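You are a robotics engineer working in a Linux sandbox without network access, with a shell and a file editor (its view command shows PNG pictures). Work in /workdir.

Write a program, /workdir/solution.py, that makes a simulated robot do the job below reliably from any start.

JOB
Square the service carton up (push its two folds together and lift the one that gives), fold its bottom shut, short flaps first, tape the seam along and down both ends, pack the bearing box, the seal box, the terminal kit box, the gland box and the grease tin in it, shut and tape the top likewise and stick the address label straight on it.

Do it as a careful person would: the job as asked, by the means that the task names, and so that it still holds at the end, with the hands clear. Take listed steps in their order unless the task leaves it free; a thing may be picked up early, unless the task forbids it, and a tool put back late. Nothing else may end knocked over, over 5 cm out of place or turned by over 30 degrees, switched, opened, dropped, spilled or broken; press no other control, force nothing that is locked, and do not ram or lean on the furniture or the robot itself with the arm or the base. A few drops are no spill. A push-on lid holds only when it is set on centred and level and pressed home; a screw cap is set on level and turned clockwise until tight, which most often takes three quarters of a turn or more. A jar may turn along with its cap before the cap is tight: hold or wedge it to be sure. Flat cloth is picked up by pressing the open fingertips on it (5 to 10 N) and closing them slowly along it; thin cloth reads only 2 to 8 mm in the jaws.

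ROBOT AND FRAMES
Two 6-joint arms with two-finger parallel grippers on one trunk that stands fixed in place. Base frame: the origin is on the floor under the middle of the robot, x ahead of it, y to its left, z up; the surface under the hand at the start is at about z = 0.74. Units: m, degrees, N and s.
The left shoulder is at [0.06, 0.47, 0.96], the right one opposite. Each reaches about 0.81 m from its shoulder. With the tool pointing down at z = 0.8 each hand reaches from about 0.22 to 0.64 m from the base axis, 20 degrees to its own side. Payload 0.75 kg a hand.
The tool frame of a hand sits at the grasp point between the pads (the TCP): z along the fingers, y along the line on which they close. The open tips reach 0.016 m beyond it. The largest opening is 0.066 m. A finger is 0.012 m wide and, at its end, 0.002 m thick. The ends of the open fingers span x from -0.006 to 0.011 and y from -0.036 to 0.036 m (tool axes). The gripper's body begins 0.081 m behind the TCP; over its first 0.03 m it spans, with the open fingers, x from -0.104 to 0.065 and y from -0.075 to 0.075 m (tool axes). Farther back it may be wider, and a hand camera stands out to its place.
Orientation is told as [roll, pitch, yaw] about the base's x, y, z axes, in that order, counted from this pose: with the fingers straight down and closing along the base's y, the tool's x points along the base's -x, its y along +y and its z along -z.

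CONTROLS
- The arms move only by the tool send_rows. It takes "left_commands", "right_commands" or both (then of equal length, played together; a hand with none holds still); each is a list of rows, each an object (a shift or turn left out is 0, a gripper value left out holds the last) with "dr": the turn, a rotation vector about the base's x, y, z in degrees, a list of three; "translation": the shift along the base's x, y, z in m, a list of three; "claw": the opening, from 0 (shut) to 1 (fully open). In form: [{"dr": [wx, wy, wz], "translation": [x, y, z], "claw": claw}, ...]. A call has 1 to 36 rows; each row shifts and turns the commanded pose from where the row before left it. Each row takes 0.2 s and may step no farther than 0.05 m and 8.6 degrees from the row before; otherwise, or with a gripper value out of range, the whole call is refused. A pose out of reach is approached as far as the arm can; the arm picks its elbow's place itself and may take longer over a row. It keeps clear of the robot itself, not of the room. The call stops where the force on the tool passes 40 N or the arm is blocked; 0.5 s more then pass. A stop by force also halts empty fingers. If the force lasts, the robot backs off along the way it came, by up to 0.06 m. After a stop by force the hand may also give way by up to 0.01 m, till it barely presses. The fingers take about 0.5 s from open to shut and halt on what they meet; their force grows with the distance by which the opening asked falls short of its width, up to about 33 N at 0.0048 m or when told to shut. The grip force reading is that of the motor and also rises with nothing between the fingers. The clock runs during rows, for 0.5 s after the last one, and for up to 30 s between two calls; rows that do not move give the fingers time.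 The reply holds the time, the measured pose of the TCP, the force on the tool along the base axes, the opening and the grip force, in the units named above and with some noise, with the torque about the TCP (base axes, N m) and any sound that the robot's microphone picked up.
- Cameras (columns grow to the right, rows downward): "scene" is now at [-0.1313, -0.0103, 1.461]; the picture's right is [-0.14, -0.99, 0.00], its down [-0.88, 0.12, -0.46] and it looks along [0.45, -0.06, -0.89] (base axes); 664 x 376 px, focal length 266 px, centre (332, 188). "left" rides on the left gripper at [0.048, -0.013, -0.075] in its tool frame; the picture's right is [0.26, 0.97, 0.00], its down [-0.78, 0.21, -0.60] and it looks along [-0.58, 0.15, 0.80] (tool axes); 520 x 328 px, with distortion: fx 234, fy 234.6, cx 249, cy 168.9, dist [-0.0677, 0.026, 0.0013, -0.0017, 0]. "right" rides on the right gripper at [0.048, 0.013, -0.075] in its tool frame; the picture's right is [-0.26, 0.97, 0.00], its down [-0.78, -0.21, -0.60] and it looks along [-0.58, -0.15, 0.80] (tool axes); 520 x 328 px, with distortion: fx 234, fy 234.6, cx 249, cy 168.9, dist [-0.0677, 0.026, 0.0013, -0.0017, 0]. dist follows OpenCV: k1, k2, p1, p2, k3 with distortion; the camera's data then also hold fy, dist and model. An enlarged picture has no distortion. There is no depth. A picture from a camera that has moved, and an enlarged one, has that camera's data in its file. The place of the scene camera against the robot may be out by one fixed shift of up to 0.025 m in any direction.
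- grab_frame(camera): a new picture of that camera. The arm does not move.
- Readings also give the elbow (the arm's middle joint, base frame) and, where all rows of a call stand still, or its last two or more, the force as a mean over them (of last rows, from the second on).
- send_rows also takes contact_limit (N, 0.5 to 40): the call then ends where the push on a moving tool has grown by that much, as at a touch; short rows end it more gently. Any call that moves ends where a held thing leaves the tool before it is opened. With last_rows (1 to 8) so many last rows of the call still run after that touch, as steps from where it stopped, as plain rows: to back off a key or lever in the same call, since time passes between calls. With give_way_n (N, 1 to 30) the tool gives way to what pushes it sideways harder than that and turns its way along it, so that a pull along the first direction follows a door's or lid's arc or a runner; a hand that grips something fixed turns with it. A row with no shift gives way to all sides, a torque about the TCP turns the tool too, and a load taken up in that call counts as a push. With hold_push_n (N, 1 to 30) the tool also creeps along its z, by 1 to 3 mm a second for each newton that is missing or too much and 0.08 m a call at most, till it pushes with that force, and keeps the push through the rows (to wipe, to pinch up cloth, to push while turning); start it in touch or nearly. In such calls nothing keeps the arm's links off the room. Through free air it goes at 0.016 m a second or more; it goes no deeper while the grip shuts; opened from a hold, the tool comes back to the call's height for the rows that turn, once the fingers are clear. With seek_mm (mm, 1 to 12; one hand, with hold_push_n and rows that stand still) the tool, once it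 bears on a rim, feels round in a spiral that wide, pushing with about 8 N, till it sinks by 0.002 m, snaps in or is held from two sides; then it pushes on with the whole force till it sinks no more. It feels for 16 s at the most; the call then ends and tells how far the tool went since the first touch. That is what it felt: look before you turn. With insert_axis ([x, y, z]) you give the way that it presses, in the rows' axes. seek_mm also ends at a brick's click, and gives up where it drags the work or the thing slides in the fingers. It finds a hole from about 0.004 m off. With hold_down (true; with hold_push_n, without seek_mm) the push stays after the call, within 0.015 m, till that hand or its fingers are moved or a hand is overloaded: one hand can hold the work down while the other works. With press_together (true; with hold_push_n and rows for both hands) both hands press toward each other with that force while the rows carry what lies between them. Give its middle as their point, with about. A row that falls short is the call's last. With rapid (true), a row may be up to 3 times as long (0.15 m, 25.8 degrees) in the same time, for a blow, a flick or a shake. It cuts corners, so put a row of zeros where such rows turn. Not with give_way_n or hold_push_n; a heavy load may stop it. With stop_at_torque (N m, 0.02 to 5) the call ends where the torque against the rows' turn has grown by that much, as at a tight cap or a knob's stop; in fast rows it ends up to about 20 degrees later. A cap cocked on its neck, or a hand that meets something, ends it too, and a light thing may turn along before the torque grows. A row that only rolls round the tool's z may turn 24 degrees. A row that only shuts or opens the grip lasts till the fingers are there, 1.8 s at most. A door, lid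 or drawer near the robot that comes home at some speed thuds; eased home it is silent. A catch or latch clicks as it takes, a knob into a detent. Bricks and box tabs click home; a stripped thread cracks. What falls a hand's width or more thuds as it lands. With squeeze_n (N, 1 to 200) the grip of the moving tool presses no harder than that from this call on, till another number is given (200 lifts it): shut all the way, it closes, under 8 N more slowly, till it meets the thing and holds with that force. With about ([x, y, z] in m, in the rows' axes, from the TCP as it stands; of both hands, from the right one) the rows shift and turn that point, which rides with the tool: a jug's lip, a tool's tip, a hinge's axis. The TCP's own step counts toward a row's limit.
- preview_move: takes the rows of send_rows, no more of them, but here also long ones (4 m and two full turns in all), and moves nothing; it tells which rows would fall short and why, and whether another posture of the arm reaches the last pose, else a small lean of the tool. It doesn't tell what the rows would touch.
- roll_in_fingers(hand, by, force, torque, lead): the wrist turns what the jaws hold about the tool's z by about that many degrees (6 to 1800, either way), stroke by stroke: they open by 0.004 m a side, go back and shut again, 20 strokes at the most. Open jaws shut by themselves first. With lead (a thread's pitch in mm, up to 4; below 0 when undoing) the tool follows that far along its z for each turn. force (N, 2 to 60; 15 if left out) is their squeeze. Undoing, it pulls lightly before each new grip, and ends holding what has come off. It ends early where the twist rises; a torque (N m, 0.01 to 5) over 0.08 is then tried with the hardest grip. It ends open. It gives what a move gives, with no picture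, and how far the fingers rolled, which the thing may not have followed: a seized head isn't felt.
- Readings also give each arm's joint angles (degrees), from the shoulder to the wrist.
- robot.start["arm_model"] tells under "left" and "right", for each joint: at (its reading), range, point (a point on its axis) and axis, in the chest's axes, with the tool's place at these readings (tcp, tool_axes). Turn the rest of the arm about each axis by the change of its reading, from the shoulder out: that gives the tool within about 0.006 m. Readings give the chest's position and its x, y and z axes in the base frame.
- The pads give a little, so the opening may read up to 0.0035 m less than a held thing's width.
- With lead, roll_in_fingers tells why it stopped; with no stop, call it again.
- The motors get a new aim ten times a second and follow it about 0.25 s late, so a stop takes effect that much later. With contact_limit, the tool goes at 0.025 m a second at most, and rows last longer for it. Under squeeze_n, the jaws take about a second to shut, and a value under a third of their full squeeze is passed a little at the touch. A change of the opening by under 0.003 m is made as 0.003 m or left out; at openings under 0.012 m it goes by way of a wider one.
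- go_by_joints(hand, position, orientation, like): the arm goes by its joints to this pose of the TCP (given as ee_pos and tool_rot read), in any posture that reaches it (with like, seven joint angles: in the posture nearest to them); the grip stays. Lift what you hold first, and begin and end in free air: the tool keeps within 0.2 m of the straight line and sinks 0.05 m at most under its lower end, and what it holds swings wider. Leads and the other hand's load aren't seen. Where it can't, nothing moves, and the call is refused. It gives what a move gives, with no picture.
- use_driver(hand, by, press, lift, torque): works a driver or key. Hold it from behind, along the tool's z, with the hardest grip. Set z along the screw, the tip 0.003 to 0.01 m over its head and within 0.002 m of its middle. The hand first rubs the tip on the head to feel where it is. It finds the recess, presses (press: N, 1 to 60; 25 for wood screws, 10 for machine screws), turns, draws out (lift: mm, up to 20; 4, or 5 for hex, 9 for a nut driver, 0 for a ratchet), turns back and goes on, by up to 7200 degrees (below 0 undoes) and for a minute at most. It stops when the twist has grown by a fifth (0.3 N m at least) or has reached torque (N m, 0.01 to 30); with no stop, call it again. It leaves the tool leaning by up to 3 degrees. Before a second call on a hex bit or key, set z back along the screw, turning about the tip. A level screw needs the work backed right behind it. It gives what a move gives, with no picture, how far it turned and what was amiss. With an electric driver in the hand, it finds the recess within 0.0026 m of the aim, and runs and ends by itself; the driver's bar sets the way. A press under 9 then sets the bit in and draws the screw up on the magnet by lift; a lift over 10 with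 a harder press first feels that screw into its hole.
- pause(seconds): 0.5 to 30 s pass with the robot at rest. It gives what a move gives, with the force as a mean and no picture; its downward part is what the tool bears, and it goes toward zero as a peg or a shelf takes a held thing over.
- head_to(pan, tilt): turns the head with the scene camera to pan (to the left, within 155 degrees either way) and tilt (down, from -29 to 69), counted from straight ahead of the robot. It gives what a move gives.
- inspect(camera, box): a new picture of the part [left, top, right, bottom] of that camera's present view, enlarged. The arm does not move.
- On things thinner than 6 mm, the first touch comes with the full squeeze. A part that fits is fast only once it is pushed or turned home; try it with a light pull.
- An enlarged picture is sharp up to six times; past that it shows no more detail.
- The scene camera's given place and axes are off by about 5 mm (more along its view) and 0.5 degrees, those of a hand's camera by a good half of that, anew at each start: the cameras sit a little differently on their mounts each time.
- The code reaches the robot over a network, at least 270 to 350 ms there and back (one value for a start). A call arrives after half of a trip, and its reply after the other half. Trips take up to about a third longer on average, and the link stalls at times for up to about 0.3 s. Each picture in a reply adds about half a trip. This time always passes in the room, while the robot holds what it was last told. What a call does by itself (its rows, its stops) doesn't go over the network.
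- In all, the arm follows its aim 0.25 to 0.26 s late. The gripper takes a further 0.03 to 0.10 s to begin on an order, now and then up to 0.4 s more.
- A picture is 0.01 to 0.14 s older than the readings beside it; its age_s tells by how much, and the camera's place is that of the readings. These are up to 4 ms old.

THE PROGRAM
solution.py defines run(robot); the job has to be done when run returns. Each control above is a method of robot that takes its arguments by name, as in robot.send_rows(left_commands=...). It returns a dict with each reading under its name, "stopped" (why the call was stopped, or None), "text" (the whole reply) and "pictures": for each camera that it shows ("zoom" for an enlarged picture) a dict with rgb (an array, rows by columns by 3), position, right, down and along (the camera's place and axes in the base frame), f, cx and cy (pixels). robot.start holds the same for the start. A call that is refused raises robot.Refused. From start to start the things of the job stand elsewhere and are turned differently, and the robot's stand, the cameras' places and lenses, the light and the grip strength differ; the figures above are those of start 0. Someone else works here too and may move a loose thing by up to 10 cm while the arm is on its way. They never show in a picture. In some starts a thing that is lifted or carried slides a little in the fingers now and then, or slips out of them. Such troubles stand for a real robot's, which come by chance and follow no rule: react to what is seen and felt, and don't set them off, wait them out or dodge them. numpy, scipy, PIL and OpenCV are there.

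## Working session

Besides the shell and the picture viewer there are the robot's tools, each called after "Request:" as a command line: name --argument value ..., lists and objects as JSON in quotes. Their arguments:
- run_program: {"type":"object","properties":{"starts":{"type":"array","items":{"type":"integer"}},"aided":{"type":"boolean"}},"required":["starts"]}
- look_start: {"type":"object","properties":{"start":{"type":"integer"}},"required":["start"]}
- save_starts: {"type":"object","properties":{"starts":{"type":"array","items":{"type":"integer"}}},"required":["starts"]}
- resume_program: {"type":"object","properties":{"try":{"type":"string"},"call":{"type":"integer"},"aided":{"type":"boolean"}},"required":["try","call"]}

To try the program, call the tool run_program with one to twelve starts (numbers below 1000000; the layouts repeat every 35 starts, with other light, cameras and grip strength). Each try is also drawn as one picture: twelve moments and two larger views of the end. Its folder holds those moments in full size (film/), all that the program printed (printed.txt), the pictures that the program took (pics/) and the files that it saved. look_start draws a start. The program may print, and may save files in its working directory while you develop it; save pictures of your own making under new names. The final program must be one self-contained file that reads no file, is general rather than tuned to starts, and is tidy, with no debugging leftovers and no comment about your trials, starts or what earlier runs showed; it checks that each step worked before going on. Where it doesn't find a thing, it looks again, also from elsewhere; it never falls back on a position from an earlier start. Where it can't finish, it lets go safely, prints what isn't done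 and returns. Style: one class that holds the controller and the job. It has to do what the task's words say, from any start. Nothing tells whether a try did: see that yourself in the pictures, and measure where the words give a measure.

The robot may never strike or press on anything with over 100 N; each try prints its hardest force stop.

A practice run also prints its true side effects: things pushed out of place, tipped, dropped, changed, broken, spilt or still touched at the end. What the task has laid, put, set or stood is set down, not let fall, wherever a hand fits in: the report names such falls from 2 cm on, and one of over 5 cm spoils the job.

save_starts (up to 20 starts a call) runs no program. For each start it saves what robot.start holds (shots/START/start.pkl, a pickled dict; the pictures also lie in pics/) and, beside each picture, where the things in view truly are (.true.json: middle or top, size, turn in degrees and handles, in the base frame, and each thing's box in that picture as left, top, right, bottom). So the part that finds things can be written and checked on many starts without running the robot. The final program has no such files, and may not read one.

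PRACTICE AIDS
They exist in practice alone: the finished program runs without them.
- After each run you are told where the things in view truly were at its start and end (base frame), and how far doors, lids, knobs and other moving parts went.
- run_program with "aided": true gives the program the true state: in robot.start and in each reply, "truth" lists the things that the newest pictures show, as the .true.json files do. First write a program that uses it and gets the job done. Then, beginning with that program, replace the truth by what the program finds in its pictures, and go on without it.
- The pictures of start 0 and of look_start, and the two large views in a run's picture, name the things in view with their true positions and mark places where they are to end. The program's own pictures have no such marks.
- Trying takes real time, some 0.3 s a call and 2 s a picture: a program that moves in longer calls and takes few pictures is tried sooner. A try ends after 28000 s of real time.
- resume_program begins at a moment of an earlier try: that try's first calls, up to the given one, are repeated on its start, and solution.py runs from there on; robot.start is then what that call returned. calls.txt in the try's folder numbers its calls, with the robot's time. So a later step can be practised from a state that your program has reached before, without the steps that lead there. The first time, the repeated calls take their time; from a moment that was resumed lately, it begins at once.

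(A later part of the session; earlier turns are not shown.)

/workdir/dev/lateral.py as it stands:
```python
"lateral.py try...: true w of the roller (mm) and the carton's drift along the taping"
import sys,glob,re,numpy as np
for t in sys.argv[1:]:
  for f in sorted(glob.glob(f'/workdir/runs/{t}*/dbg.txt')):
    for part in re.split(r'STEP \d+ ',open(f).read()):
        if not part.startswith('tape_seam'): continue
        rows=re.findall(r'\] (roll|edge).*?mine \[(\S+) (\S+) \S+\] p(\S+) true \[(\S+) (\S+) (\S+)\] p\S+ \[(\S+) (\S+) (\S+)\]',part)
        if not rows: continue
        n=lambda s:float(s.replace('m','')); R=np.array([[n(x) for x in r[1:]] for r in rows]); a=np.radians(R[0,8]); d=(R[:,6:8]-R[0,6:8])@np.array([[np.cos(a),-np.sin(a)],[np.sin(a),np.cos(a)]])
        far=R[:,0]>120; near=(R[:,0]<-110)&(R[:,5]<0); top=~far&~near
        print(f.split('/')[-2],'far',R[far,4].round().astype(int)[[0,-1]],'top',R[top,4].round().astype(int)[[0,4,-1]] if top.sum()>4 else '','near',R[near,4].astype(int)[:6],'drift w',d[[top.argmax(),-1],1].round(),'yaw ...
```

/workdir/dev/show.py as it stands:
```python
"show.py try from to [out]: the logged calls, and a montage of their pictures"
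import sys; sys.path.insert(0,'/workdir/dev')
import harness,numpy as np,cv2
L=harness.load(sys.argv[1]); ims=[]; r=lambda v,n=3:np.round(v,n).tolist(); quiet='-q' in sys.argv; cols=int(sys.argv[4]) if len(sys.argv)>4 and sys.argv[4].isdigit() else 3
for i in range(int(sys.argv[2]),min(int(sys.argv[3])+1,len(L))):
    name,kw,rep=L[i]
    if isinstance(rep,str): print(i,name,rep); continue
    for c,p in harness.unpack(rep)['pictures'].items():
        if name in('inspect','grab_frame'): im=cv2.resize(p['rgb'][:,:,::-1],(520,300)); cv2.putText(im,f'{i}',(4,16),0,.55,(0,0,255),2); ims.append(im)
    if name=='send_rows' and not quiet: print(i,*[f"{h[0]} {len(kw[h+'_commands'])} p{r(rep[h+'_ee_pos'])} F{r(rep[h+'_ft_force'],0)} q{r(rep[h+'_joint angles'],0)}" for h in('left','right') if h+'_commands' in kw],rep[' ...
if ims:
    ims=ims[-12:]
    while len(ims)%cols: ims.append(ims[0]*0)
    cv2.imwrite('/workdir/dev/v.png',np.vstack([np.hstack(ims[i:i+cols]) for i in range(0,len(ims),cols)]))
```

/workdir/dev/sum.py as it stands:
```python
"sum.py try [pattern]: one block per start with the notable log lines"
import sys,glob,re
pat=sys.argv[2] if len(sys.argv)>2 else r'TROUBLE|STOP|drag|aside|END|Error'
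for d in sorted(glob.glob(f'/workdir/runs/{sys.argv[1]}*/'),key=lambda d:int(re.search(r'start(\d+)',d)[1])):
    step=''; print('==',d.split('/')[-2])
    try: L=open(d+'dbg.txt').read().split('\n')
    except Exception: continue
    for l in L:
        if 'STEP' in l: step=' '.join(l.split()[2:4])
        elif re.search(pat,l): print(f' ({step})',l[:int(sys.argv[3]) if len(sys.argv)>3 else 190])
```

Request:
run_program --starts '[1,6,8,9,11,12]' --aided true

```text
start 1: the program ran to its end; ended at 2021 s after 1059 calls; force stops 0; side effects: none; picture: runs/108_start1/film.png
truly, at the start (base frame, m): service carton middle [0.436, -0.015, 0.742], turned -88.0 degrees; bearing box middle [0.27, 0.386, 0.757], turned 71.0 degrees; service carton inside top [0.391, -0.016, 0.828], turned -88.0 degrees; seal box middle [0.282, 0.242, 0.752], turned 47.0 degrees; terminal kit box middle [0.392, 0.251, 0.758], turned 99.0 degrees; gland box middle [0.41, 0.327, 0.756], turned -100.0 degrees; grease tin middle [0.256, -0.391, 0.758], turned -98.0 degrees; address label middle [0.508, 0.214, 0.815], turned -101.0 degrees; service carton back bottom flap middle [0.348, -0.188, 0.752], turned to 0.0 degrees (shut 90.0, open 0.0); service carton front bottom flap middle [0.342, -0.018, 0.742], turned to 0.0 degrees (shut 90.0, open 0.0); service carton left bottom flap middle [0.345, 0.017, 0.749], turned to 0.0 degrees (shut 90.0, open 0.0); service carton back wall middle [0.442, -0.185, 0.752], turned to 178.0 degrees (shut 90.0, open 0.0); service carton left wall middle [0.435, 0.02, 0.749], turned to 2.0 degrees (shut 90.0, open 0.0); service carton back top flap middle [0.535, -0.182, 0.752], turned to 0.0 degrees (shut 90.0, open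 0.0); service carton front top flap middle [0.53, -0.012, 0.742], turned to 0.0 degrees (shut 90.0, open 0.0); service carton left top flap middle [0.525, 0.023, 0.749], turned to 0.0 degrees (shut 90.0, open 0.0)
truly, at the end (base frame, m): service carton middle [0.314, -0.141, 0.792], turned 154.0 degrees; address label middle [0.337, -0.105, 0.845], turned -116.0 degrees; service carton front top flap middle [0.334, -0.102, 0.843], turned to 90.3 degrees (shut 90.0, open 0.0); service carton left top flap middle [0.425, -0.098, 0.839], turned to 90.0 degrees (shut 90.0, open 0.0); service carton right top flap middle [0.283, -0.029, 0.839], turned to 90.0 degrees (shut 90.0, open 0.0); service carton back top flap middle [0.374, -0.025, 0.843], turned to 89.8 degrees (shut 90.0, open 0.0); service carton left wall middle [0.463, -0.117, 0.792], turned to 90.7 degrees (shut 90.0, open 0.0); service carton right wall middle [0.245, -0.009, 0.792], turned to 90.7 degrees (shut 90.0, open 0.0); service carton back wall middle [0.394, 0.014, 0.792], turned to 89.3 degrees (shut 90.0, open 0.0); red tape gun middle [0.485, -0.408, 0.769], turned 34.0 degrees; label feeder middle [0.534, 0.209, 0.777], turned -101.0 degrees; parcel tape roll middle [0.44, 0.465, 0.764], turned -90.0 degrees
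truly, parts that move: service carton back bottom flap turns from 90 (shut) to 0 (open) degrees: 0 at the start, 0 to 90.3 on the way, 89.9 at the end; service carton front bottom flap turns from 90 (shut) to 0 (open) degrees: 0 at the start, -0.4 to 90.4 on the way, 90 at the end; service carton left bottom flap turns from 90 (shut) to 0 (open) degrees: 0 at the start, -39.3 to 151.9 on the way, 89.7 at the end; service carton back wall turns from 90 (shut) to 0 (open) degrees: 178 at the start, 45 to 178 on the way, 89.3 at the end; service carton left wall turns from 90 (shut) to 0 (open) degrees: 2 at the start, 2 to 135 on the way, 90.7 at the end; service carton back top flap turns from 90 (shut) to 0 (open) degrees: 0 at the start, -28.2 to 90.3 on the way, 89.8 at the end; service carton front top flap turns from 90 (shut) to 0 (open) degrees: 0 at the start, -73.8 to 90.3 on the way, 90.3 at the end; service carton left top flap turns from 90 (shut) to 0 (open) degrees: 0 at the start, 0 to 131.7 on the way, 90 at the end
END 32

start 6: the program crashed; ended at 1162 s after 586 calls; force stops 0; side effects: sp carton front top is still touched; picture: runs/108_start6/film.png
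truly, at the start (base frame, m): service carton middle [0.417, -0.001, 0.742], turned -99.0 degrees; bearing box middle [0.415, 0.254, 0.757], turned -90.0 degrees; service carton inside top [0.373, 0.006, 0.828], turned -99.0 degrees; seal box middle [0.491, 0.376, 0.752], turned -146.0 degrees; terminal kit box middle [0.615, 0.081, 0.758], turned 119.0 degrees; gland box middle [0.328, 0.357, 0.756], turned -91.0 degrees; grease tin middle [0.303, -0.321, 0.758], turned -98.0 degrees; address label middle [0.622, 0.298, 0.815], turned -96.0 degrees; service carton back bottom flap middle [0.298, -0.154, 0.752], turned to 0.0 degrees (shut 90.0, open 0.0); service carton front bottom flap middle [0.324, 0.014, 0.742], turned to 0.0 degrees (shut 90.0, open 0.0); service carton left bottom flap middle [0.333, 0.048, 0.749], turned to 0.0 degrees (shut 90.0, open 0.0); service carton back wall middle [0.391, -0.169, 0.752], turned to 178.0 degrees (shut 90.0, open 0.0); service carton left wall middle [0.422, 0.034, 0.749], turned to 2.0 degrees (shut 90.0, open 0.0); label feeder middle [0.648, 0.295, 0.777], turned -96.0 degrees; parcel tape roll middle [0.49, 0.515, 0.764], turned -90.0 degrees; service carton left top flap middle [0.511, 0.02, 0.749], turned to 0.0 degrees (shut 90.0, open 0.0)
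truly, at the end (base frame, m): service carton middle [0.386, -0.089, 0.794], turned -155.0 degrees; bearing box middle [0.374, 0.037, 0.764], turned -154.0 degrees; service carton inside top [0.35, -0.011, 0.749], turned -155.0 degrees; seal box middle [0.276, -0.088, 0.76], turned -153.0 degrees; terminal kit box middle [0.62, 0.078, 0.758], turned 121.0 degrees; gland box middle [0.328, 0.357, 0.756], turned -91.0 degrees; grease tin middle [0.303, -0.321, 0.758], turned -98.0 degrees; address label middle [0.622, 0.298, 0.815], turned -96.0 degrees; service carton front top flap middle [0.398, -0.115, 0.877], turned to -43.0 degrees (shut 90.0, open 0.0); service carton left top flap middle [0.457, 0.04, 0.883], turned to -0.0 degrees (shut 90.0, open 0.0); service carton front bottom flap middle [0.368, -0.05, 0.743], turned to 89.5 degrees (shut 90.0, open 0.0); service carton right top flap middle [0.236, -0.062, 0.883], turned to 0.0 degrees (shut 90.0, open 0.0); service carton left wall middle [0.457, 0.039, 0.793], turned to 87.8 degrees (shut 90.0, open 0.0); service carton left bottom flap middle [0.419, 0.019, 0.746], turned to 89.7 degrees (shut 90.0, open 0.0); service carton right wall middle [0.236, -0.062, 0.793], turned to 87.8 degrees (shut 90.0, open 0.0); service carton right bottom flap middle [0.275, -0.044, 0.746], turned to 89.7 degrees (shut 90.0, open 0.0)
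truly, parts that move: service carton back bottom flap turns from 90 (shut) to 0 (open) degrees: 0 at the start, -0.1 to 90.3 on the way, 89.6 at the end; service carton front bottom flap turns from 90 (shut) to 0 (open) degrees: 0 at the start, -0.4 to 90.4 on the way, 89.5 at the end; service carton left bottom flap turns from 90 (shut) to 0 (open) degrees: 0 at the start, -41.6 to 151.9 on the way, 89.7 at the end; service carton back wall turns from 90 (shut) to 0 (open) degrees: 178 at the start, 45 to 178 on the way, 92.3 at the end; service carton left wall turns from 90 (shut) to 0 (open) degrees: 2 at the start, 2 to 135 on the way, 87.8 at the end; service carton left top flap turns from 90 (shut) to 0 (open) degrees: 0 at the start, 0 to 0 on the way, -0 at the end; service carton back top flap turns from 90 (shut) to 0 (open) degrees: 0 at the start, -29.2 to 2.1 on the way, -7 at the end; service carton front top flap turns from 90 (shut) to 0 (open) degrees: 0 at the start, -72.4 to 7.2 on the way, -43 at the end
Traceback (most recent call last):
  File "solution.py", line 2021, in run
    Dev.out=open('dbg.txt','w'); drive(robot,None,0,0,99)
                                 ~~~~~^^^^^^^^^^^^^^^^^^^
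  File "solution.py", line 1998, in drive
    act(); i+=1
    ~~~^^
  File "solution.py", line 1736, in pack_terminals
    self.move(self.pack(LEFT, TERMINALS, -.02, -.036), speed=.08)
              ~~~~~~~~~^^^^^^^^^^^^^^^^^^^^^^^^^^^^^^
  File "solution.py", line 1686, in pack
    self.fetch(hand, item)
    ~~~~~~~~~~^^^^^^^^^^^^
  File "solution.py", line 1662, in fetch
    self.pick_up(hand, item, grasp)
    ~~~~~~~~~~~~^^^^^^^^^^^^^^^^^^^
  File "solution.py", line 1551, in pick_up
    hover = self.grasp_pose(item, place, grasp, .045)
  File "solution.py", line 1526, in grasp_pose
    heading = rz(place[2] + grasp.turn)
                            ^^^^^^^^^^
AttributeError: 'NoneType' object has no attribute 'turn'

start 8: the program ran to its end; ended at 2434 s after 1282 calls; force stops 0; side effects: none; picture: runs/108_start8/film.png
truly, at the start (base frame, m): service carton middle [0.36, 0.01, 0.742], turned -90.0 degrees; bearing box middle [0.323, 0.222, 0.757], turned -94.0 degrees; service carton inside top [0.315, 0.01, 0.828], turned -90.0 degrees; seal box middle [0.372, 0.327, 0.752], turned 172.0 degrees; terminal kit box middle [0.452, 0.225, 0.758], turned 142.0 degrees; gland box middle [0.493, 0.373, 0.756], turned -169.0 degrees; grease tin middle [0.309, -0.328, 0.758], turned -105.0 degrees; address label middle [0.601, 0.214, 0.815], turned -111.0 degrees; parcel tape roll middle [0.49, 0.515, 0.764], turned -90.0 degrees; service carton front bottom flap middle [0.266, 0.01, 0.742], turned to 0.0 degrees (shut 90.0, open 0.0); service carton left bottom flap middle [0.27, 0.045, 0.749], turned to 0.0 degrees (shut 90.0, open 0.0); service carton back bottom flap middle [0.266, -0.16, 0.752], turned to 0.0 degrees (shut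 90.0, open 0.0); service carton left wall middle [0.36, 0.045, 0.749], turned to 2.0 degrees (shut 90.0, open 0.0); service carton back wall middle [0.36, -0.16, 0.752], turned to 178.0 degrees (shut 90.0, open 0.0); service carton left top flap middle [0.45, 0.045, 0.749], turned to 0.0 degrees (shut 90.0, open 0.0); service carton front top flap middle [0.454, 0.01, 0.742], turned to 0.0 degrees (shut 90.0, open 0.0)
truly, at the end (base frame, m): service carton middle [0.352, -0.155, 0.792], turned 154.0 degrees; address label middle [0.368, -0.115, 0.845], turned -115.0 degrees; service carton front top flap middle [0.371, -0.116, 0.843], turned to 90.2 degrees (shut 90.0, open 0.0); service carton left top flap middle [0.457, -0.111, 0.839], turned to 90.0 degrees (shut 90.0, open 0.0); service carton right top flap middle [0.316, -0.04, 0.839], turned to 90.0 degrees (shut 90.0, open 0.0); service carton back top flap middle [0.402, -0.035, 0.843], turned to 89.8 degrees (shut 90.0, open 0.0); service carton right wall middle [0.277, -0.023, 0.792], turned to 87.7 degrees (shut 90.0, open 0.0); service carton left wall middle [0.497, -0.128, 0.792], turned to 87.7 degrees (shut 90.0, open 0.0); red tape gun middle [0.479, -0.387, 0.769], turned 37.0 degrees; service carton back wall middle [0.421, 0.004, 0.792], turned to 92.3 degrees (shut 90.0, open 0.0)
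truly, parts that move: service carton front bottom flap turns from 90 (shut) to 0 (open) degrees: 0 at the start, -0.2 to 90.3 on the way, 90 at the end; service carton left bottom flap turns from 90 (shut) to 0 (open) degrees: 0 at the start, -39.4 to 152 on the way, 89.7 at the end; service carton back bottom flap turns from 90 (shut) to 0 (open) degrees: 0 at the start, 0 to 90.3 on the way, 90 at the end; service carton left wall turns from 90 (shut) to 0 (open) degrees: 2 at the start, 2 to 135 on the way, 87.7 at the end; service carton back wall turns from 90 (shut) to 0 (open) degrees: 178 at the start, 45 to 178 on the way, 92.3 at the end; service carton left top flap turns from 90 (shut) to 0 (open) degrees: 0 at the start, 0 to 131.7 on the way, 90 at the end; service carton front top flap turns from 90 (shut) to 0 (open) degrees: 0 at the start, -73.4 to 90.3 on the way, 90.2 at the end; service carton back top flap turns from 90 (shut) to 0 (open) degrees: 0 at the start, -30.4 to 90.3 on the way, 89.8 at the end
TROUBLE 10 tape_seam the roller has not got onto the end of the carton
TROUBLE 27 tape_seam the roller has not got onto the end of the carton
END 32

start 9: the program ran to its end; ended at 2024 s after 1075 calls; force stops 0; side effects: none; picture: runs/108_start9/film.png
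truly, at the start (base frame, m): service carton middle [0.416, 0.115, 0.742], turned -93.0 degrees; bearing box middle [0.29, 0.298, 0.757], turned 166.0 degrees; service carton inside top [0.371, 0.117, 0.828], turned -93.0 degrees; seal box middle [0.444, 0.499, 0.752], turned 100.0 degrees; terminal kit box middle [0.435, 0.296, 0.758], turned -77.0 degrees; gland box middle [0.28, 0.415, 0.756], turned 21.0 degrees; grease tin middle [0.256, -0.265, 0.758], turned -93.0 degrees; address label middle [0.554, 0.356, 0.815], turned -69.0 degrees; service carton back bottom flap middle [0.312, -0.049, 0.752], turned to 0.0 degrees (shut 90.0, open 0.0); service carton front bottom flap middle [0.322, 0.12, 0.742], turned to 0.0 degrees (shut 90.0, open 0.0); service carton left bottom flap middle [0.328, 0.155, 0.749], turned to 0.0 degrees (shut 90.0, open 0.0); service carton back wall middle [0.406, -0.055, 0.752], turned to 178.0 degrees (shut 90.0, open 0.0); service carton left wall middle [0.418, 0.15, 0.749], turned to 2.0 degrees (shut 90.0, open 0.0); service carton back top flap middle [0.5, -0.06, 0.752], turned to 0.0 degrees (shut 90.0, open 0.0); service carton front top flap middle [0.51, 0.109, 0.742], turned to 0.0 degrees (shut 90.0, open 0.0); service carton left top flap middle [0.508, 0.145, 0.749], turned to 0.0 degrees (shut 90.0, open 0.0)
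truly, at the end (base frame, m): service carton middle [0.3, -0.134, 0.792], turned 153.0 degrees; address label middle [0.323, -0.094, 0.845], turned -117.0 degrees; service carton front top flap middle [0.32, -0.095, 0.843], turned to 90.3 degrees (shut 90.0, open 0.0); service carton left top flap middle [0.414, -0.092, 0.839], turned to 90.0 degrees (shut 90.0, open 0.0); service carton right top flap middle [0.272, -0.024, 0.839], turned to 90.0 degrees (shut 90.0, open 0.0); service carton back top flap middle [0.365, -0.021, 0.843], turned to 89.8 degrees (shut 90.0, open 0.0); red tape gun middle [0.443, -0.304, 0.769], turned 15.0 degrees; service carton left wall middle [0.451, -0.113, 0.792], turned to 92.1 degrees (shut 90.0, open 0.0); service carton right wall middle [0.234, -0.003, 0.792], turned to 92.1 degrees (shut 90.0, open 0.0); service carton back wall middle [0.385, 0.018, 0.792], turned to 87.9 degrees (shut 90.0, open 0.0); parcel tape roll middle [0.4, -0.515, 0.764], turned -90.0 degrees
truly, parts that move: service carton back bottom flap turns from 90 (shut) to 0 (open) degrees: 0 at the start, 0 to 90.3 on the way, 90 at the end; service carton front bottom flap turns from 90 (shut) to 0 (open) degrees: 0 at the start, -0.6 to 90.4 on the way, 90 at the end; service carton left bottom flap turns from 90 (shut) to 0 (open) degrees: 0 at the start, -38.8 to 152.1 on the way, 89.8 at the end; service carton back wall turns from 90 (shut) to 0 (open) degrees: 178 at the start, 45 to 178 on the way, 87.9 at the end; service carton left wall turns from 90 (shut) to 0 (open) degrees: 2 at the start, 2 to 135 on the way, 92.1 at the end; service carton back top flap turns from 90 (shut) to 0 (open) degrees: 0 at the start, -28.7 to 90.3 on the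 way, 89.8 at the end; service carton front top flap turns from 90 (shut) to 0 (open) degrees: 0 at the start, -72.8 to 90.3 on the way, 90.3 at the end; service carton left top flap turns from 90 (shut) to 0 (open) degrees: 0 at the start, 0 to 131.6 on the way, 90 at the end
END 32

start 11: the program ran to its end; ended at 647 s after 309 calls; force stops 0; side effects: none; picture: runs/108_start11/film.png
truly, at the start (base frame, m): service carton middle [0.34, -0.015, 0.742], turned -90.0 degrees; bearing box middle [0.23, 0.175, 0.757], turned -86.0 degrees; service carton inside top [0.295, -0.015, 0.828], turned -90.0 degrees; seal box middle [0.324, 0.357, 0.752], turned -162.0 degrees; terminal kit box middle [0.376, 0.165, 0.758], turned -170.0 degrees; gland box middle [0.255, 0.261, 0.756], turned -92.0 degrees; grease tin middle [0.22, -0.37, 0.758], turned -90.0 degrees; address label middle [0.49, 0.23, 0.815], turned -90.0 degrees; service carton left wall middle [0.34, 0.02, 0.749], turned to 2.0 degrees (shut 90.0, open 0.0); service carton front top flap middle [0.434, -0.015, 0.742], turned to 0.0 degrees (shut 90.0, open 0.0); service carton left top flap middle [0.43, 0.02, 0.749], turned to 0.0 degrees (shut 90.0, open 0.0); service carton back wall middle [0.34, -0.185, 0.752], turned to 178.0 degrees (shut 90.0, open 0.0); label feeder middle [0.516, 0.23, 0.777], turned -90.0 degrees; service carton front bottom flap middle [0.246, -0.015, 0.742], turned to 0.0 degrees (shut 90.0, open 0.0); service carton left bottom flap middle [0.25, 0.02, 0.749], turned to 0.0 degrees (shut 90.0, open 0.0); service carton back top flap middle [0.434, -0.185, 0.752], turned to 0.0 degrees (shut 90.0, open 0.0)
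truly, at the end (base frame, m): service carton middle [0.303, -0.13, 0.876], turned -28.0 degrees; bearing box middle [0.23, 0.181, 0.757], turned -92.0 degrees; seal box middle [0.324, 0.357, 0.752], turned -162.0 degrees; terminal kit box middle [0.345, 0.258, 0.758], turned 24.0 degrees; gland box middle [0.255, 0.261, 0.756], turned -92.0 degrees; grease tin middle [0.22, -0.37, 0.758], turned -90.0 degrees; address label middle [0.49, 0.23, 0.815], turned -90.0 degrees; red tape gun middle [0.364, -0.436, 0.769], turned 10.0 degrees; parcel tape roll middle [0.35, -0.665, 0.764], turned -90.0 degrees; service carton back bottom flap middle [0.373, -0.009, 0.953], turned to 53.5 degrees (shut 90.0, open 0.0); service carton left bottom flap middle [0.277, -0.017, 0.921], turned to 92.4 degrees (shut 90.0, open 0.0); service carton back wall middle [0.389, 0.021, 0.876], turned to 91.4 degrees (shut 90.0, open 0.0); service carton left wall middle [0.239, 0.004, 0.876], turned to 88.6 degrees (shut 90.0, open 0.0); service carton front top flap middle [0.304, -0.129, 0.783], turned to 1.2 degrees (shut 90.0, open 0.0); service carton right wall middle [0.454, -0.112, 0.876], turned to 88.6 degrees (shut 90.0, open 0.0); service carton front bottom flap middle [0.32, -0.099, 0.953], turned to 53.4 degrees (shut 90.0, open 0.0)
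truly, parts that move: service carton left wall turns from 90 (shut) to 0 (open) degrees: 2 at the start, 2 to 135 on the way, 88.6 at the end; service carton front top flap turns from 90 (shut) to 0 (open) degrees: 0 at the start, 0 to 3.1 on the way, 1.2 at the end; service carton left top flap turns from 90 (shut) to 0 (open) degrees: 0 at the start, 0 to 0 on the way, 0 at the end; service carton back wall turns from 90 (shut) to 0 (open) degrees: 178 at the start, 45 to 178 on the way, 91.4 at the end; service carton front bottom flap turns from 90 (shut) to 0 (open) degrees: 0 at the start, -0.1 to 90.4 on the way, 53.4 at the end; service carton left bottom flap turns from 90 (shut) to 0 (open) degrees: 0 at the start, -39.9 to 151.8 on the way, 92.4 at the end; service carton back top flap turns from 90 (shut) to 0 (open) degrees: 0 at the start, -1.3 to 2.2 on the way, -1.3 at the end; service carton back bottom flap turns from 90 (shut) to 0 (open) degrees: 0 at the start, 0 to 90.3 on the way, 53.5 at the end
TROUBLE 9 take_gun a move was cut short (out of reach)
TROUBLE 8 hold_flaps a move was cut short (out of reach)

start 12: the program ran to its end; ended at 1990 s after 1014 calls; force stops 0; side effects: none; picture: runs/108_start12/film.png
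truly, at the start (base frame, m): service carton middle [0.446, 0.031, 0.742], turned -102.0 degrees; bearing box middle [0.272, 0.27, 0.757], turned 100.0 degrees; service carton inside top [0.403, 0.041, 0.828], turned -102.0 degrees; seal box middle [0.377, 0.403, 0.752], turned -51.0 degrees; terminal kit box middle [0.421, 0.272, 0.758], turned 141.0 degrees; gland box middle [0.274, 0.358, 0.756], turned -54.0 degrees; grease tin middle [0.269, -0.336, 0.758], turned -92.0 degrees; address label middle [0.538, 0.267, 0.815], turned -114.0 degrees; parcel tape roll middle [0.44, 0.515, 0.764], turned -90.0 degrees; service carton back bottom flap middle [0.318, -0.115, 0.752], turned to 0.0 degrees (shut 90.0, open 0.0); service carton front bottom flap middle [0.354, 0.051, 0.742], turned to 0.0 degrees (shut 90.0, open 0.0); service carton left bottom flap middle [0.366, 0.084, 0.749], turned to 0.0 degrees (shut 90.0, open 0.0); label feeder middle [0.562, 0.256, 0.777], turned -114.0 degrees; service carton back wall middle [0.41, -0.135, 0.752], turned to 178.0 degrees (shut 90.0, open 0.0); service carton left wall middle [0.454, 0.065, 0.749], turned to 2.0 degrees (shut 90.0, open 0.0); service carton back top flap middle [0.502, -0.155, 0.752], turned to 0.0 degrees (shut 90.0, open 0.0)
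truly, at the end (base frame, m): service carton middle [0.313, -0.136, 0.792], turned 152.0 degrees; address label middle [0.332, -0.101, 0.845], turned -118.0 degrees; service carton front top flap middle [0.333, -0.098, 0.843], turned to 90.3 degrees (shut 90.0, open 0.0); service carton left top flap middle [0.422, -0.095, 0.839], turned to 90.0 degrees (shut 90.0, open 0.0); service carton right top flap middle [0.283, -0.022, 0.839], turned to 90.0 degrees (shut 90.0, open 0.0); service carton back top flap middle [0.372, -0.02, 0.843], turned to 89.8 degrees (shut 90.0, open 0.0); service carton left wall middle [0.461, -0.115, 0.792], turned to 89.7 degrees (shut 90.0, open 0.0); red tape gun middle [0.464, -0.381, 0.769], turned 35.0 degrees; service carton right wall middle [0.245, -0.002, 0.792], turned to 89.7 degrees (shut 90.0, open 0.0); service carton back wall middle [0.392, 0.019, 0.792], turned to 90.3 degrees (shut 90.0, open 0.0); label feeder middle [0.562, 0.256, 0.777], turned -114.0 degrees
truly, parts that move: service carton back bottom flap turns from 90 (shut) to 0 (open) degrees: 0 at the start, 0 to 90.3 on the way, 90 at the end; service carton front bottom flap turns from 90 (shut) to 0 (open) degrees: 0 at the start, -0.3 to 90.3 on the way, 90 at the end; service carton left bottom flap turns from 90 (shut) to 0 (open) degrees: 0 at the start, -40.4 to 150.6 on the way, 89.7 at the end; service carton back wall turns from 90 (shut) to 0 (open) degrees: 178 at the start, 45 to 178 on the way, 90.3 at the end; service carton left wall turns from 90 (shut) to 0 (open) degrees: 2 at the start, 2 to 135 on the way, 89.7 at the end; service carton back top flap turns from 90 (shut) to 0 (open) degrees: 0 at the start, -30.2 to 90.3 on the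 way, 89.8 at the end; service carton front top flap turns from 90 (shut) to 0 (open) degrees: 0 at the start, -73.3 to 90.3 on the way, 90.3 at the end; service carton left top flap turns from 90 (shut) to 0 (open) degrees: 0 at the start, 0 to 131.6 on the way, 90 at the end
END 32
```

```bash
cd /workdir; python3 dev/sum.py 108 'TROUBLE|STOP|drag|aside|stuck|packed (bear|grea)' 150 | sed 's/ | lag.*//'; python3 dev/lateral.py 108; grep -h "\] tape \[" runs/108*/dbg.txt | sed 's/m//g' | cut -c1-110
```

```text
== 108_start1
 (1 make_room) [53] drag [438m -11m -87.4] [408m -11m -87.4]
 (16 pack_bearings) [523] packed bearing box [46m 26m 0] 383m 884m [380m 27m 765m 116 1]
 (17 pack_seals) [527] aside seal box [276m 244m 46.9] [521m 360m -103.4] [270 0 0 0 0] [90 0 0 0 0]
 (20 pack_tin) [747] packed grease tin [-11m 38m 0] -14.5 927m [324m 14m 764m -80 5]
 (31 stick_label) [1059] stuck [339m -103m -116] 926m [337m -105m 845m -116 0]
== 108_start6
 (16 pack_bearings) [508] packed bearing box [45m 37m 0] 662m 901m [371m 38m 764m -154 1]
 (18 pack_terminals) [565] aside terminal kit box [615m 84m 120] [429m 280m -147.2] [270 30 -20 -20 0] [90 30 0 0 0]
 (18 pack_terminals) [573] TROUBLE in fetch the fingers do not get down beside the terminal kit box
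== 108_start8
 (10 tape_seam) [361] TROUBLE the roller has not got onto the end of the carton [1375 1342]
 (16 pack_bearings) [665] packed bearing box [48m 32m 0] 1.8 913m [376m 32m 765m -153 1]
 (20 pack_tin) [852] packed grease tin [-13m 39m 0] -9.6 936m [316m 10m 764m -74 5]
 (27 tape_seam) [1071] TROUBLE the roller has not got onto the end of the carton [1375 1342]
 (31 stick_label) [1282] stuck [368m -115m -114.9] 927m [368m -115m 845m -115 0]
== 108_start9
 (1 make_room) [51] aside terminal kit box [437m 294m 282.4] [401m 380m -134.8] [90 20 0 0 0] [90 20 0 0 0]
 (16 pack_bearings) [555] packed bearing box [45m 32m 0] -242m 892m [371m 39m 765m 116 0]
 (20 pack_tin) [761] packed grease tin [-14m 46m 0] 22.3 920m [309m 22m 764m -133 5]
 (31 stick_label) [1075] stuck [325m -97m -117.2] 931m [323m -94m 845m -117 0]
== 108_start11
 (1 make_room) [51] aside terminal kit box [361m 162m 191] [345m 260m -156.4] [270 30 0 0 -12m] [90 30 0 0 0]
 (1 make_room) [83] drag [341m -18m -89.9] [341m 7m -90]
 (9 take_gun) [300] STOP None [right hand out of reach, approached as far as the arm can: row 36 (row 36: the arm would meet the robot's body; short by 0.009 m and 
 (9 take_gun) [300] TROUBLE a move was cut short (out of reach) [1270 766 558 508]
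 (8 hold_flaps) [308] STOP None [right hand out of reach, approached as far as the arm can: row 1 (row 1: the arm would meet the robot's body; short by 0.008 m and 0.
 (8 hold_flaps) [308] TROUBLE a move was cut short (out of reach) [1889 1881 540 508]
== 108_start12
 (1 make_room) [51] drag [445m 26m -102.3] [415m 51m -102.3]
 (16 pack_bearings) [511] packed bearing box [46m 36m 0] -2.2 903m [374m 43m 764m -157 1]
 (20 pack_tin) [696] packed grease tin [-11m 37m 0] -9.5 933m [321m 20m 764m -75 5]
 (31 stick_label) [1014] stuck [331m -106m -117.8] 909m [332m -101m 845m -118 0]
108_start1 far [ 1 -2] top [-1  0 -1] near [ 0  0 -1  0  1  2] drift w [0. 4.] yaw 0.0 rips 17
108_start1 far [6 3] top [ 7  3 -3] near [-2 -4  0  1  0  2] drift w [0. 0.] yaw 0.0 rips 17
108_start12 far [8 8] top [6 0 2] near [6 6 8 8 5 3] drift w [0. 3.] yaw 0.0 rips 18
108_start12 far [4 5] top [ 4 -1  4] near [1 3 3 0 3 6] drift w [0. 0.] yaw 0.0 rips 17
108_start6 far [-1 -3] top [ -1  -1 -10] near [ -9 -11 -10  -9 -11 -11] drift w [0. 8.] yaw 0.0 rips 17
108_start8 far [1 5] top [ 5  1 10] near [] drift w [0. 1.] yaw 0.0 rips 14
108_start8 far [-1  2] top [-2 -5 -1] near [2 4 4 6 3 5] drift w [ 0. -3.] yaw 0.0 rips 17
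108_start8 far [4 2] top [ 3  0 10] near [] drift w [0. 0.] yaw 0.0 rips 15
108_start8 far [7 9] top [6 2 2] near [1 4 6 3 5 7] drift w [0. 0.] yaw 0.0 rips 18
108_start9 far [-1 -3] top [-4 -3  5] near [-2  1 -2  0  0  2] drift w [ 0. -0.] yaw 0.0 rips 18
108_start9 far [1 2] top [1 1 1] near [2 4 4 4 5 5] drift w [0. 0.] yaw 0.0 rips 18
[389] tape [599 637 644 549 551 543 539 532 522 502 502 494 469 467 451 467 479 485]
[1008] tape [632 623 612 589 578 565 564 559 549 537 528 519 511 494 483 503 534 573]
[389] tape [629 660 660 502 515 509 498 507 503 476 464 457 446 454 448 414 431 431]
[964] tape [673 694 707 526 515 524 515 525 506 506 519 516 490 454 444 452 475 535]
[382] tape [592 586 603 601 600 582 573 554 539 528 516 509 491 484 468 434 442 450]
[524] tape [606 626 626 622 616 601 592 582 577 550 528 521 497 494 484 400 413 420]
[1233] tape [660 656 618 668 657 638 624 612 610 606 572 553 536 531 518 418 426 446]
[412] tape [530 472 534 584 581 569 557 548 535 519 504 498 483 475 464 464 481 474]
[1024] tape [554 534 539 634 623 605 602 584 583 568 571 564 535 516 495 413 519 563]
```

```bash
cd /workdir && grep -h "STOP" runs/108_start11/dbg.txt | cut -c1-330; python3 dev/show.py 108_start11 288 308 3 | cut -c1-200;  sed -n '/STEP 10 /,/TROUBLE/p' runs/108_start8/dbg.txt | grep -E "tape gun|edge|roll|side" | cut -c1-165 | sed -n '12,23p'
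```

```text
[300] STOP None [right hand out of reach, approached as far as the arm can: row 36 (row 36: the arm would meet the robot's body; short by 0.009 m and 4.0 degrees)]
[308] STOP None [right hand out of reach, approached as far as the arm can: row 1 (row 1: the arm would meet the robot's body; short by 0.008 m and 0.0 degrees)]
288 l 2 p[0.305, -0.06, 0.954] F[-5.0, 12.0, 18.0] q[75.0, 28.0, 0.0, 81.0, -43.0, 46.0, 64.0] None
290 r 12 p[0.434, -0.198, 1.024] F[-12.0, -5.0, -3.0] q[22.0, 26.0, 0.0, 68.0, 34.0, 98.0, -102.0] None
292 r 14 p[0.29, -0.194, 1.078] F[7.0, 7.0, 5.0] q[43.0, -12.0, 0.0, 103.0, 14.0, 72.0, -26.0] None
294 r 16 p[0.204, -0.113, 1.056] F[-0.0, 1.0, 5.0] q[79.0, -8.0, 0.0, 104.0, -24.0, 66.0, 63.0] None
296 r 13 p[0.417, -0.47, 1.027] F[8.0, -1.0, 2.0] q[0.0, -28.0, 0.0, 140.0, 0.0, 13.0, -0.0] None
300 r 36 p[0.335, -0.492, 0.849] F[3.0, 2.0, 2.0] q[-29.0, -4.0, 0.0, 158.0, -84.0, -34.0, -118.0] None
302 l 5 p[0.305, -0.063, 0.956] F[-3.0, 6.0, 3.0] q[75.0, 29.0, 0.0, 80.0, -43.0, 46.0, 64.0] None
303 l 4 p[0.293, -0.05, 0.981] F[4.0, -12.0, -0.0] q[76.0, 24.0, 0.0, 82.0, -43.0, 49.0, 64.0] None
304 l 4 p[0.292, -0.047, 1.027] F[0.0, -1.0, -5.0] q[76.0, 22.0, 0.0, 76.0, -39.0, 56.0, 57.0] None
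305 l 17 p[0.294, 0.264, 1.114] F[6.0, -6.0, 3.0] q[31.0, -17.0, 0.0, 100.0, 16.0, 85.0, -50.0] None
307 r 5 p[0.333, -0.491, 0.848] F[2.0, -0.0, -4.0] q[-29.0, -3.0, 0.0, 158.0, -84.0, -35.0, -118.0] None
308 r 4 p[0.332, -0.492, 0.849] F[6.0, -2.0, -6.0] q[-29.0, -4.0, 0.0, 158.0, -85.0, -35.0, -118.0] None
[310] roll 32m 5.2 mine [118m -3m 1m] p102 true [139m 5m -8m] p96 [351m -59m -28] lag [-14m 0m 1m] F13 op22.6
[312] roll 36m 6.1 mine [115m -2m 2m] p102 true [138m 7m -6m] p95 [351m -59m -28] lag [-15m -1m 0m] F22 op22.8
[314] tape gun [2m -1m 0m 227m 1.9 2.8] 645m | [513m -140m 1083m 111 93]
[318] edge mine [109m -1m 22m] p97 true [112m 3m 21m] p97 [351m -59m -28] lag [1m 1m -1m] F1 op21.8
[321] roll 0 7.7 mine [112m -0m 12m] p97 true [110m 1m 13m] p99 [351m -59m -28] lag [-2m 0m 2m] F8 op21.8
[324] roll 0 5.9 mine [88m 1m 11m] p97 true [86m 1m 13m] p99 [351m -59m -28] lag [-1m -1m 3m] F8 op21.8
[326] roll 0 7.9 mine [67m 0m 11m] p97 true [64m -1m 13m] p99 [351m -59m -28] lag [-3m -0m 3m] F14 op21.8
[328] roll 0 7.6 mine [42m -0m 11m] p97 true [39m -0m 13m] p99 [351m -59m -28] lag [-2m 0m 3m] F15 op21.8
[332] side | lag -1 2 -4; 0 0 3; | [351m -59m 921m -28 90] bb=90 fb=90 ft=2 lb=92 rb=92 rw=88
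[333] tape gun [-1m 0m 0m 94m -789m -2.4] 617m | [447m -109m 1072m 154 90]
[336] roll 0 3.1 mine [11m 1m 13m] p86 true [14m 1m 13m] p85 [351m -58m -28] lag [-1m -1m 1m] F8 op21.8
[338] roll 0 12.6 mine [-12m 1m 13m] p68 true [-5m 1m 13m] p67 [351m -58m -28] lag [-8m -1m 1m] F8 op21.8
```

```bash
cd /workdir && wc -l src/*.py && ls runs | tail -20
```

```text
   412 src/00_head.py
   195 src/10_arms.py
   193 src/20_eyes.py
   438 src/30_erect.py
   165 src/40_tape.py
   345 src/50_pack.py
    21 src/60_close.py
    99 src/70_label.py
    68 src/90_run.py
  1936 total
103_start7
104_start1
104_start10
104_start3
104_start4
104_start5
105_start5
106_start1
106_start10
106_start14
106_start22
106_start3
106_start4
107_start1
108_start1
108_start11
108_start12
108_start6
108_start8
108_start9
```

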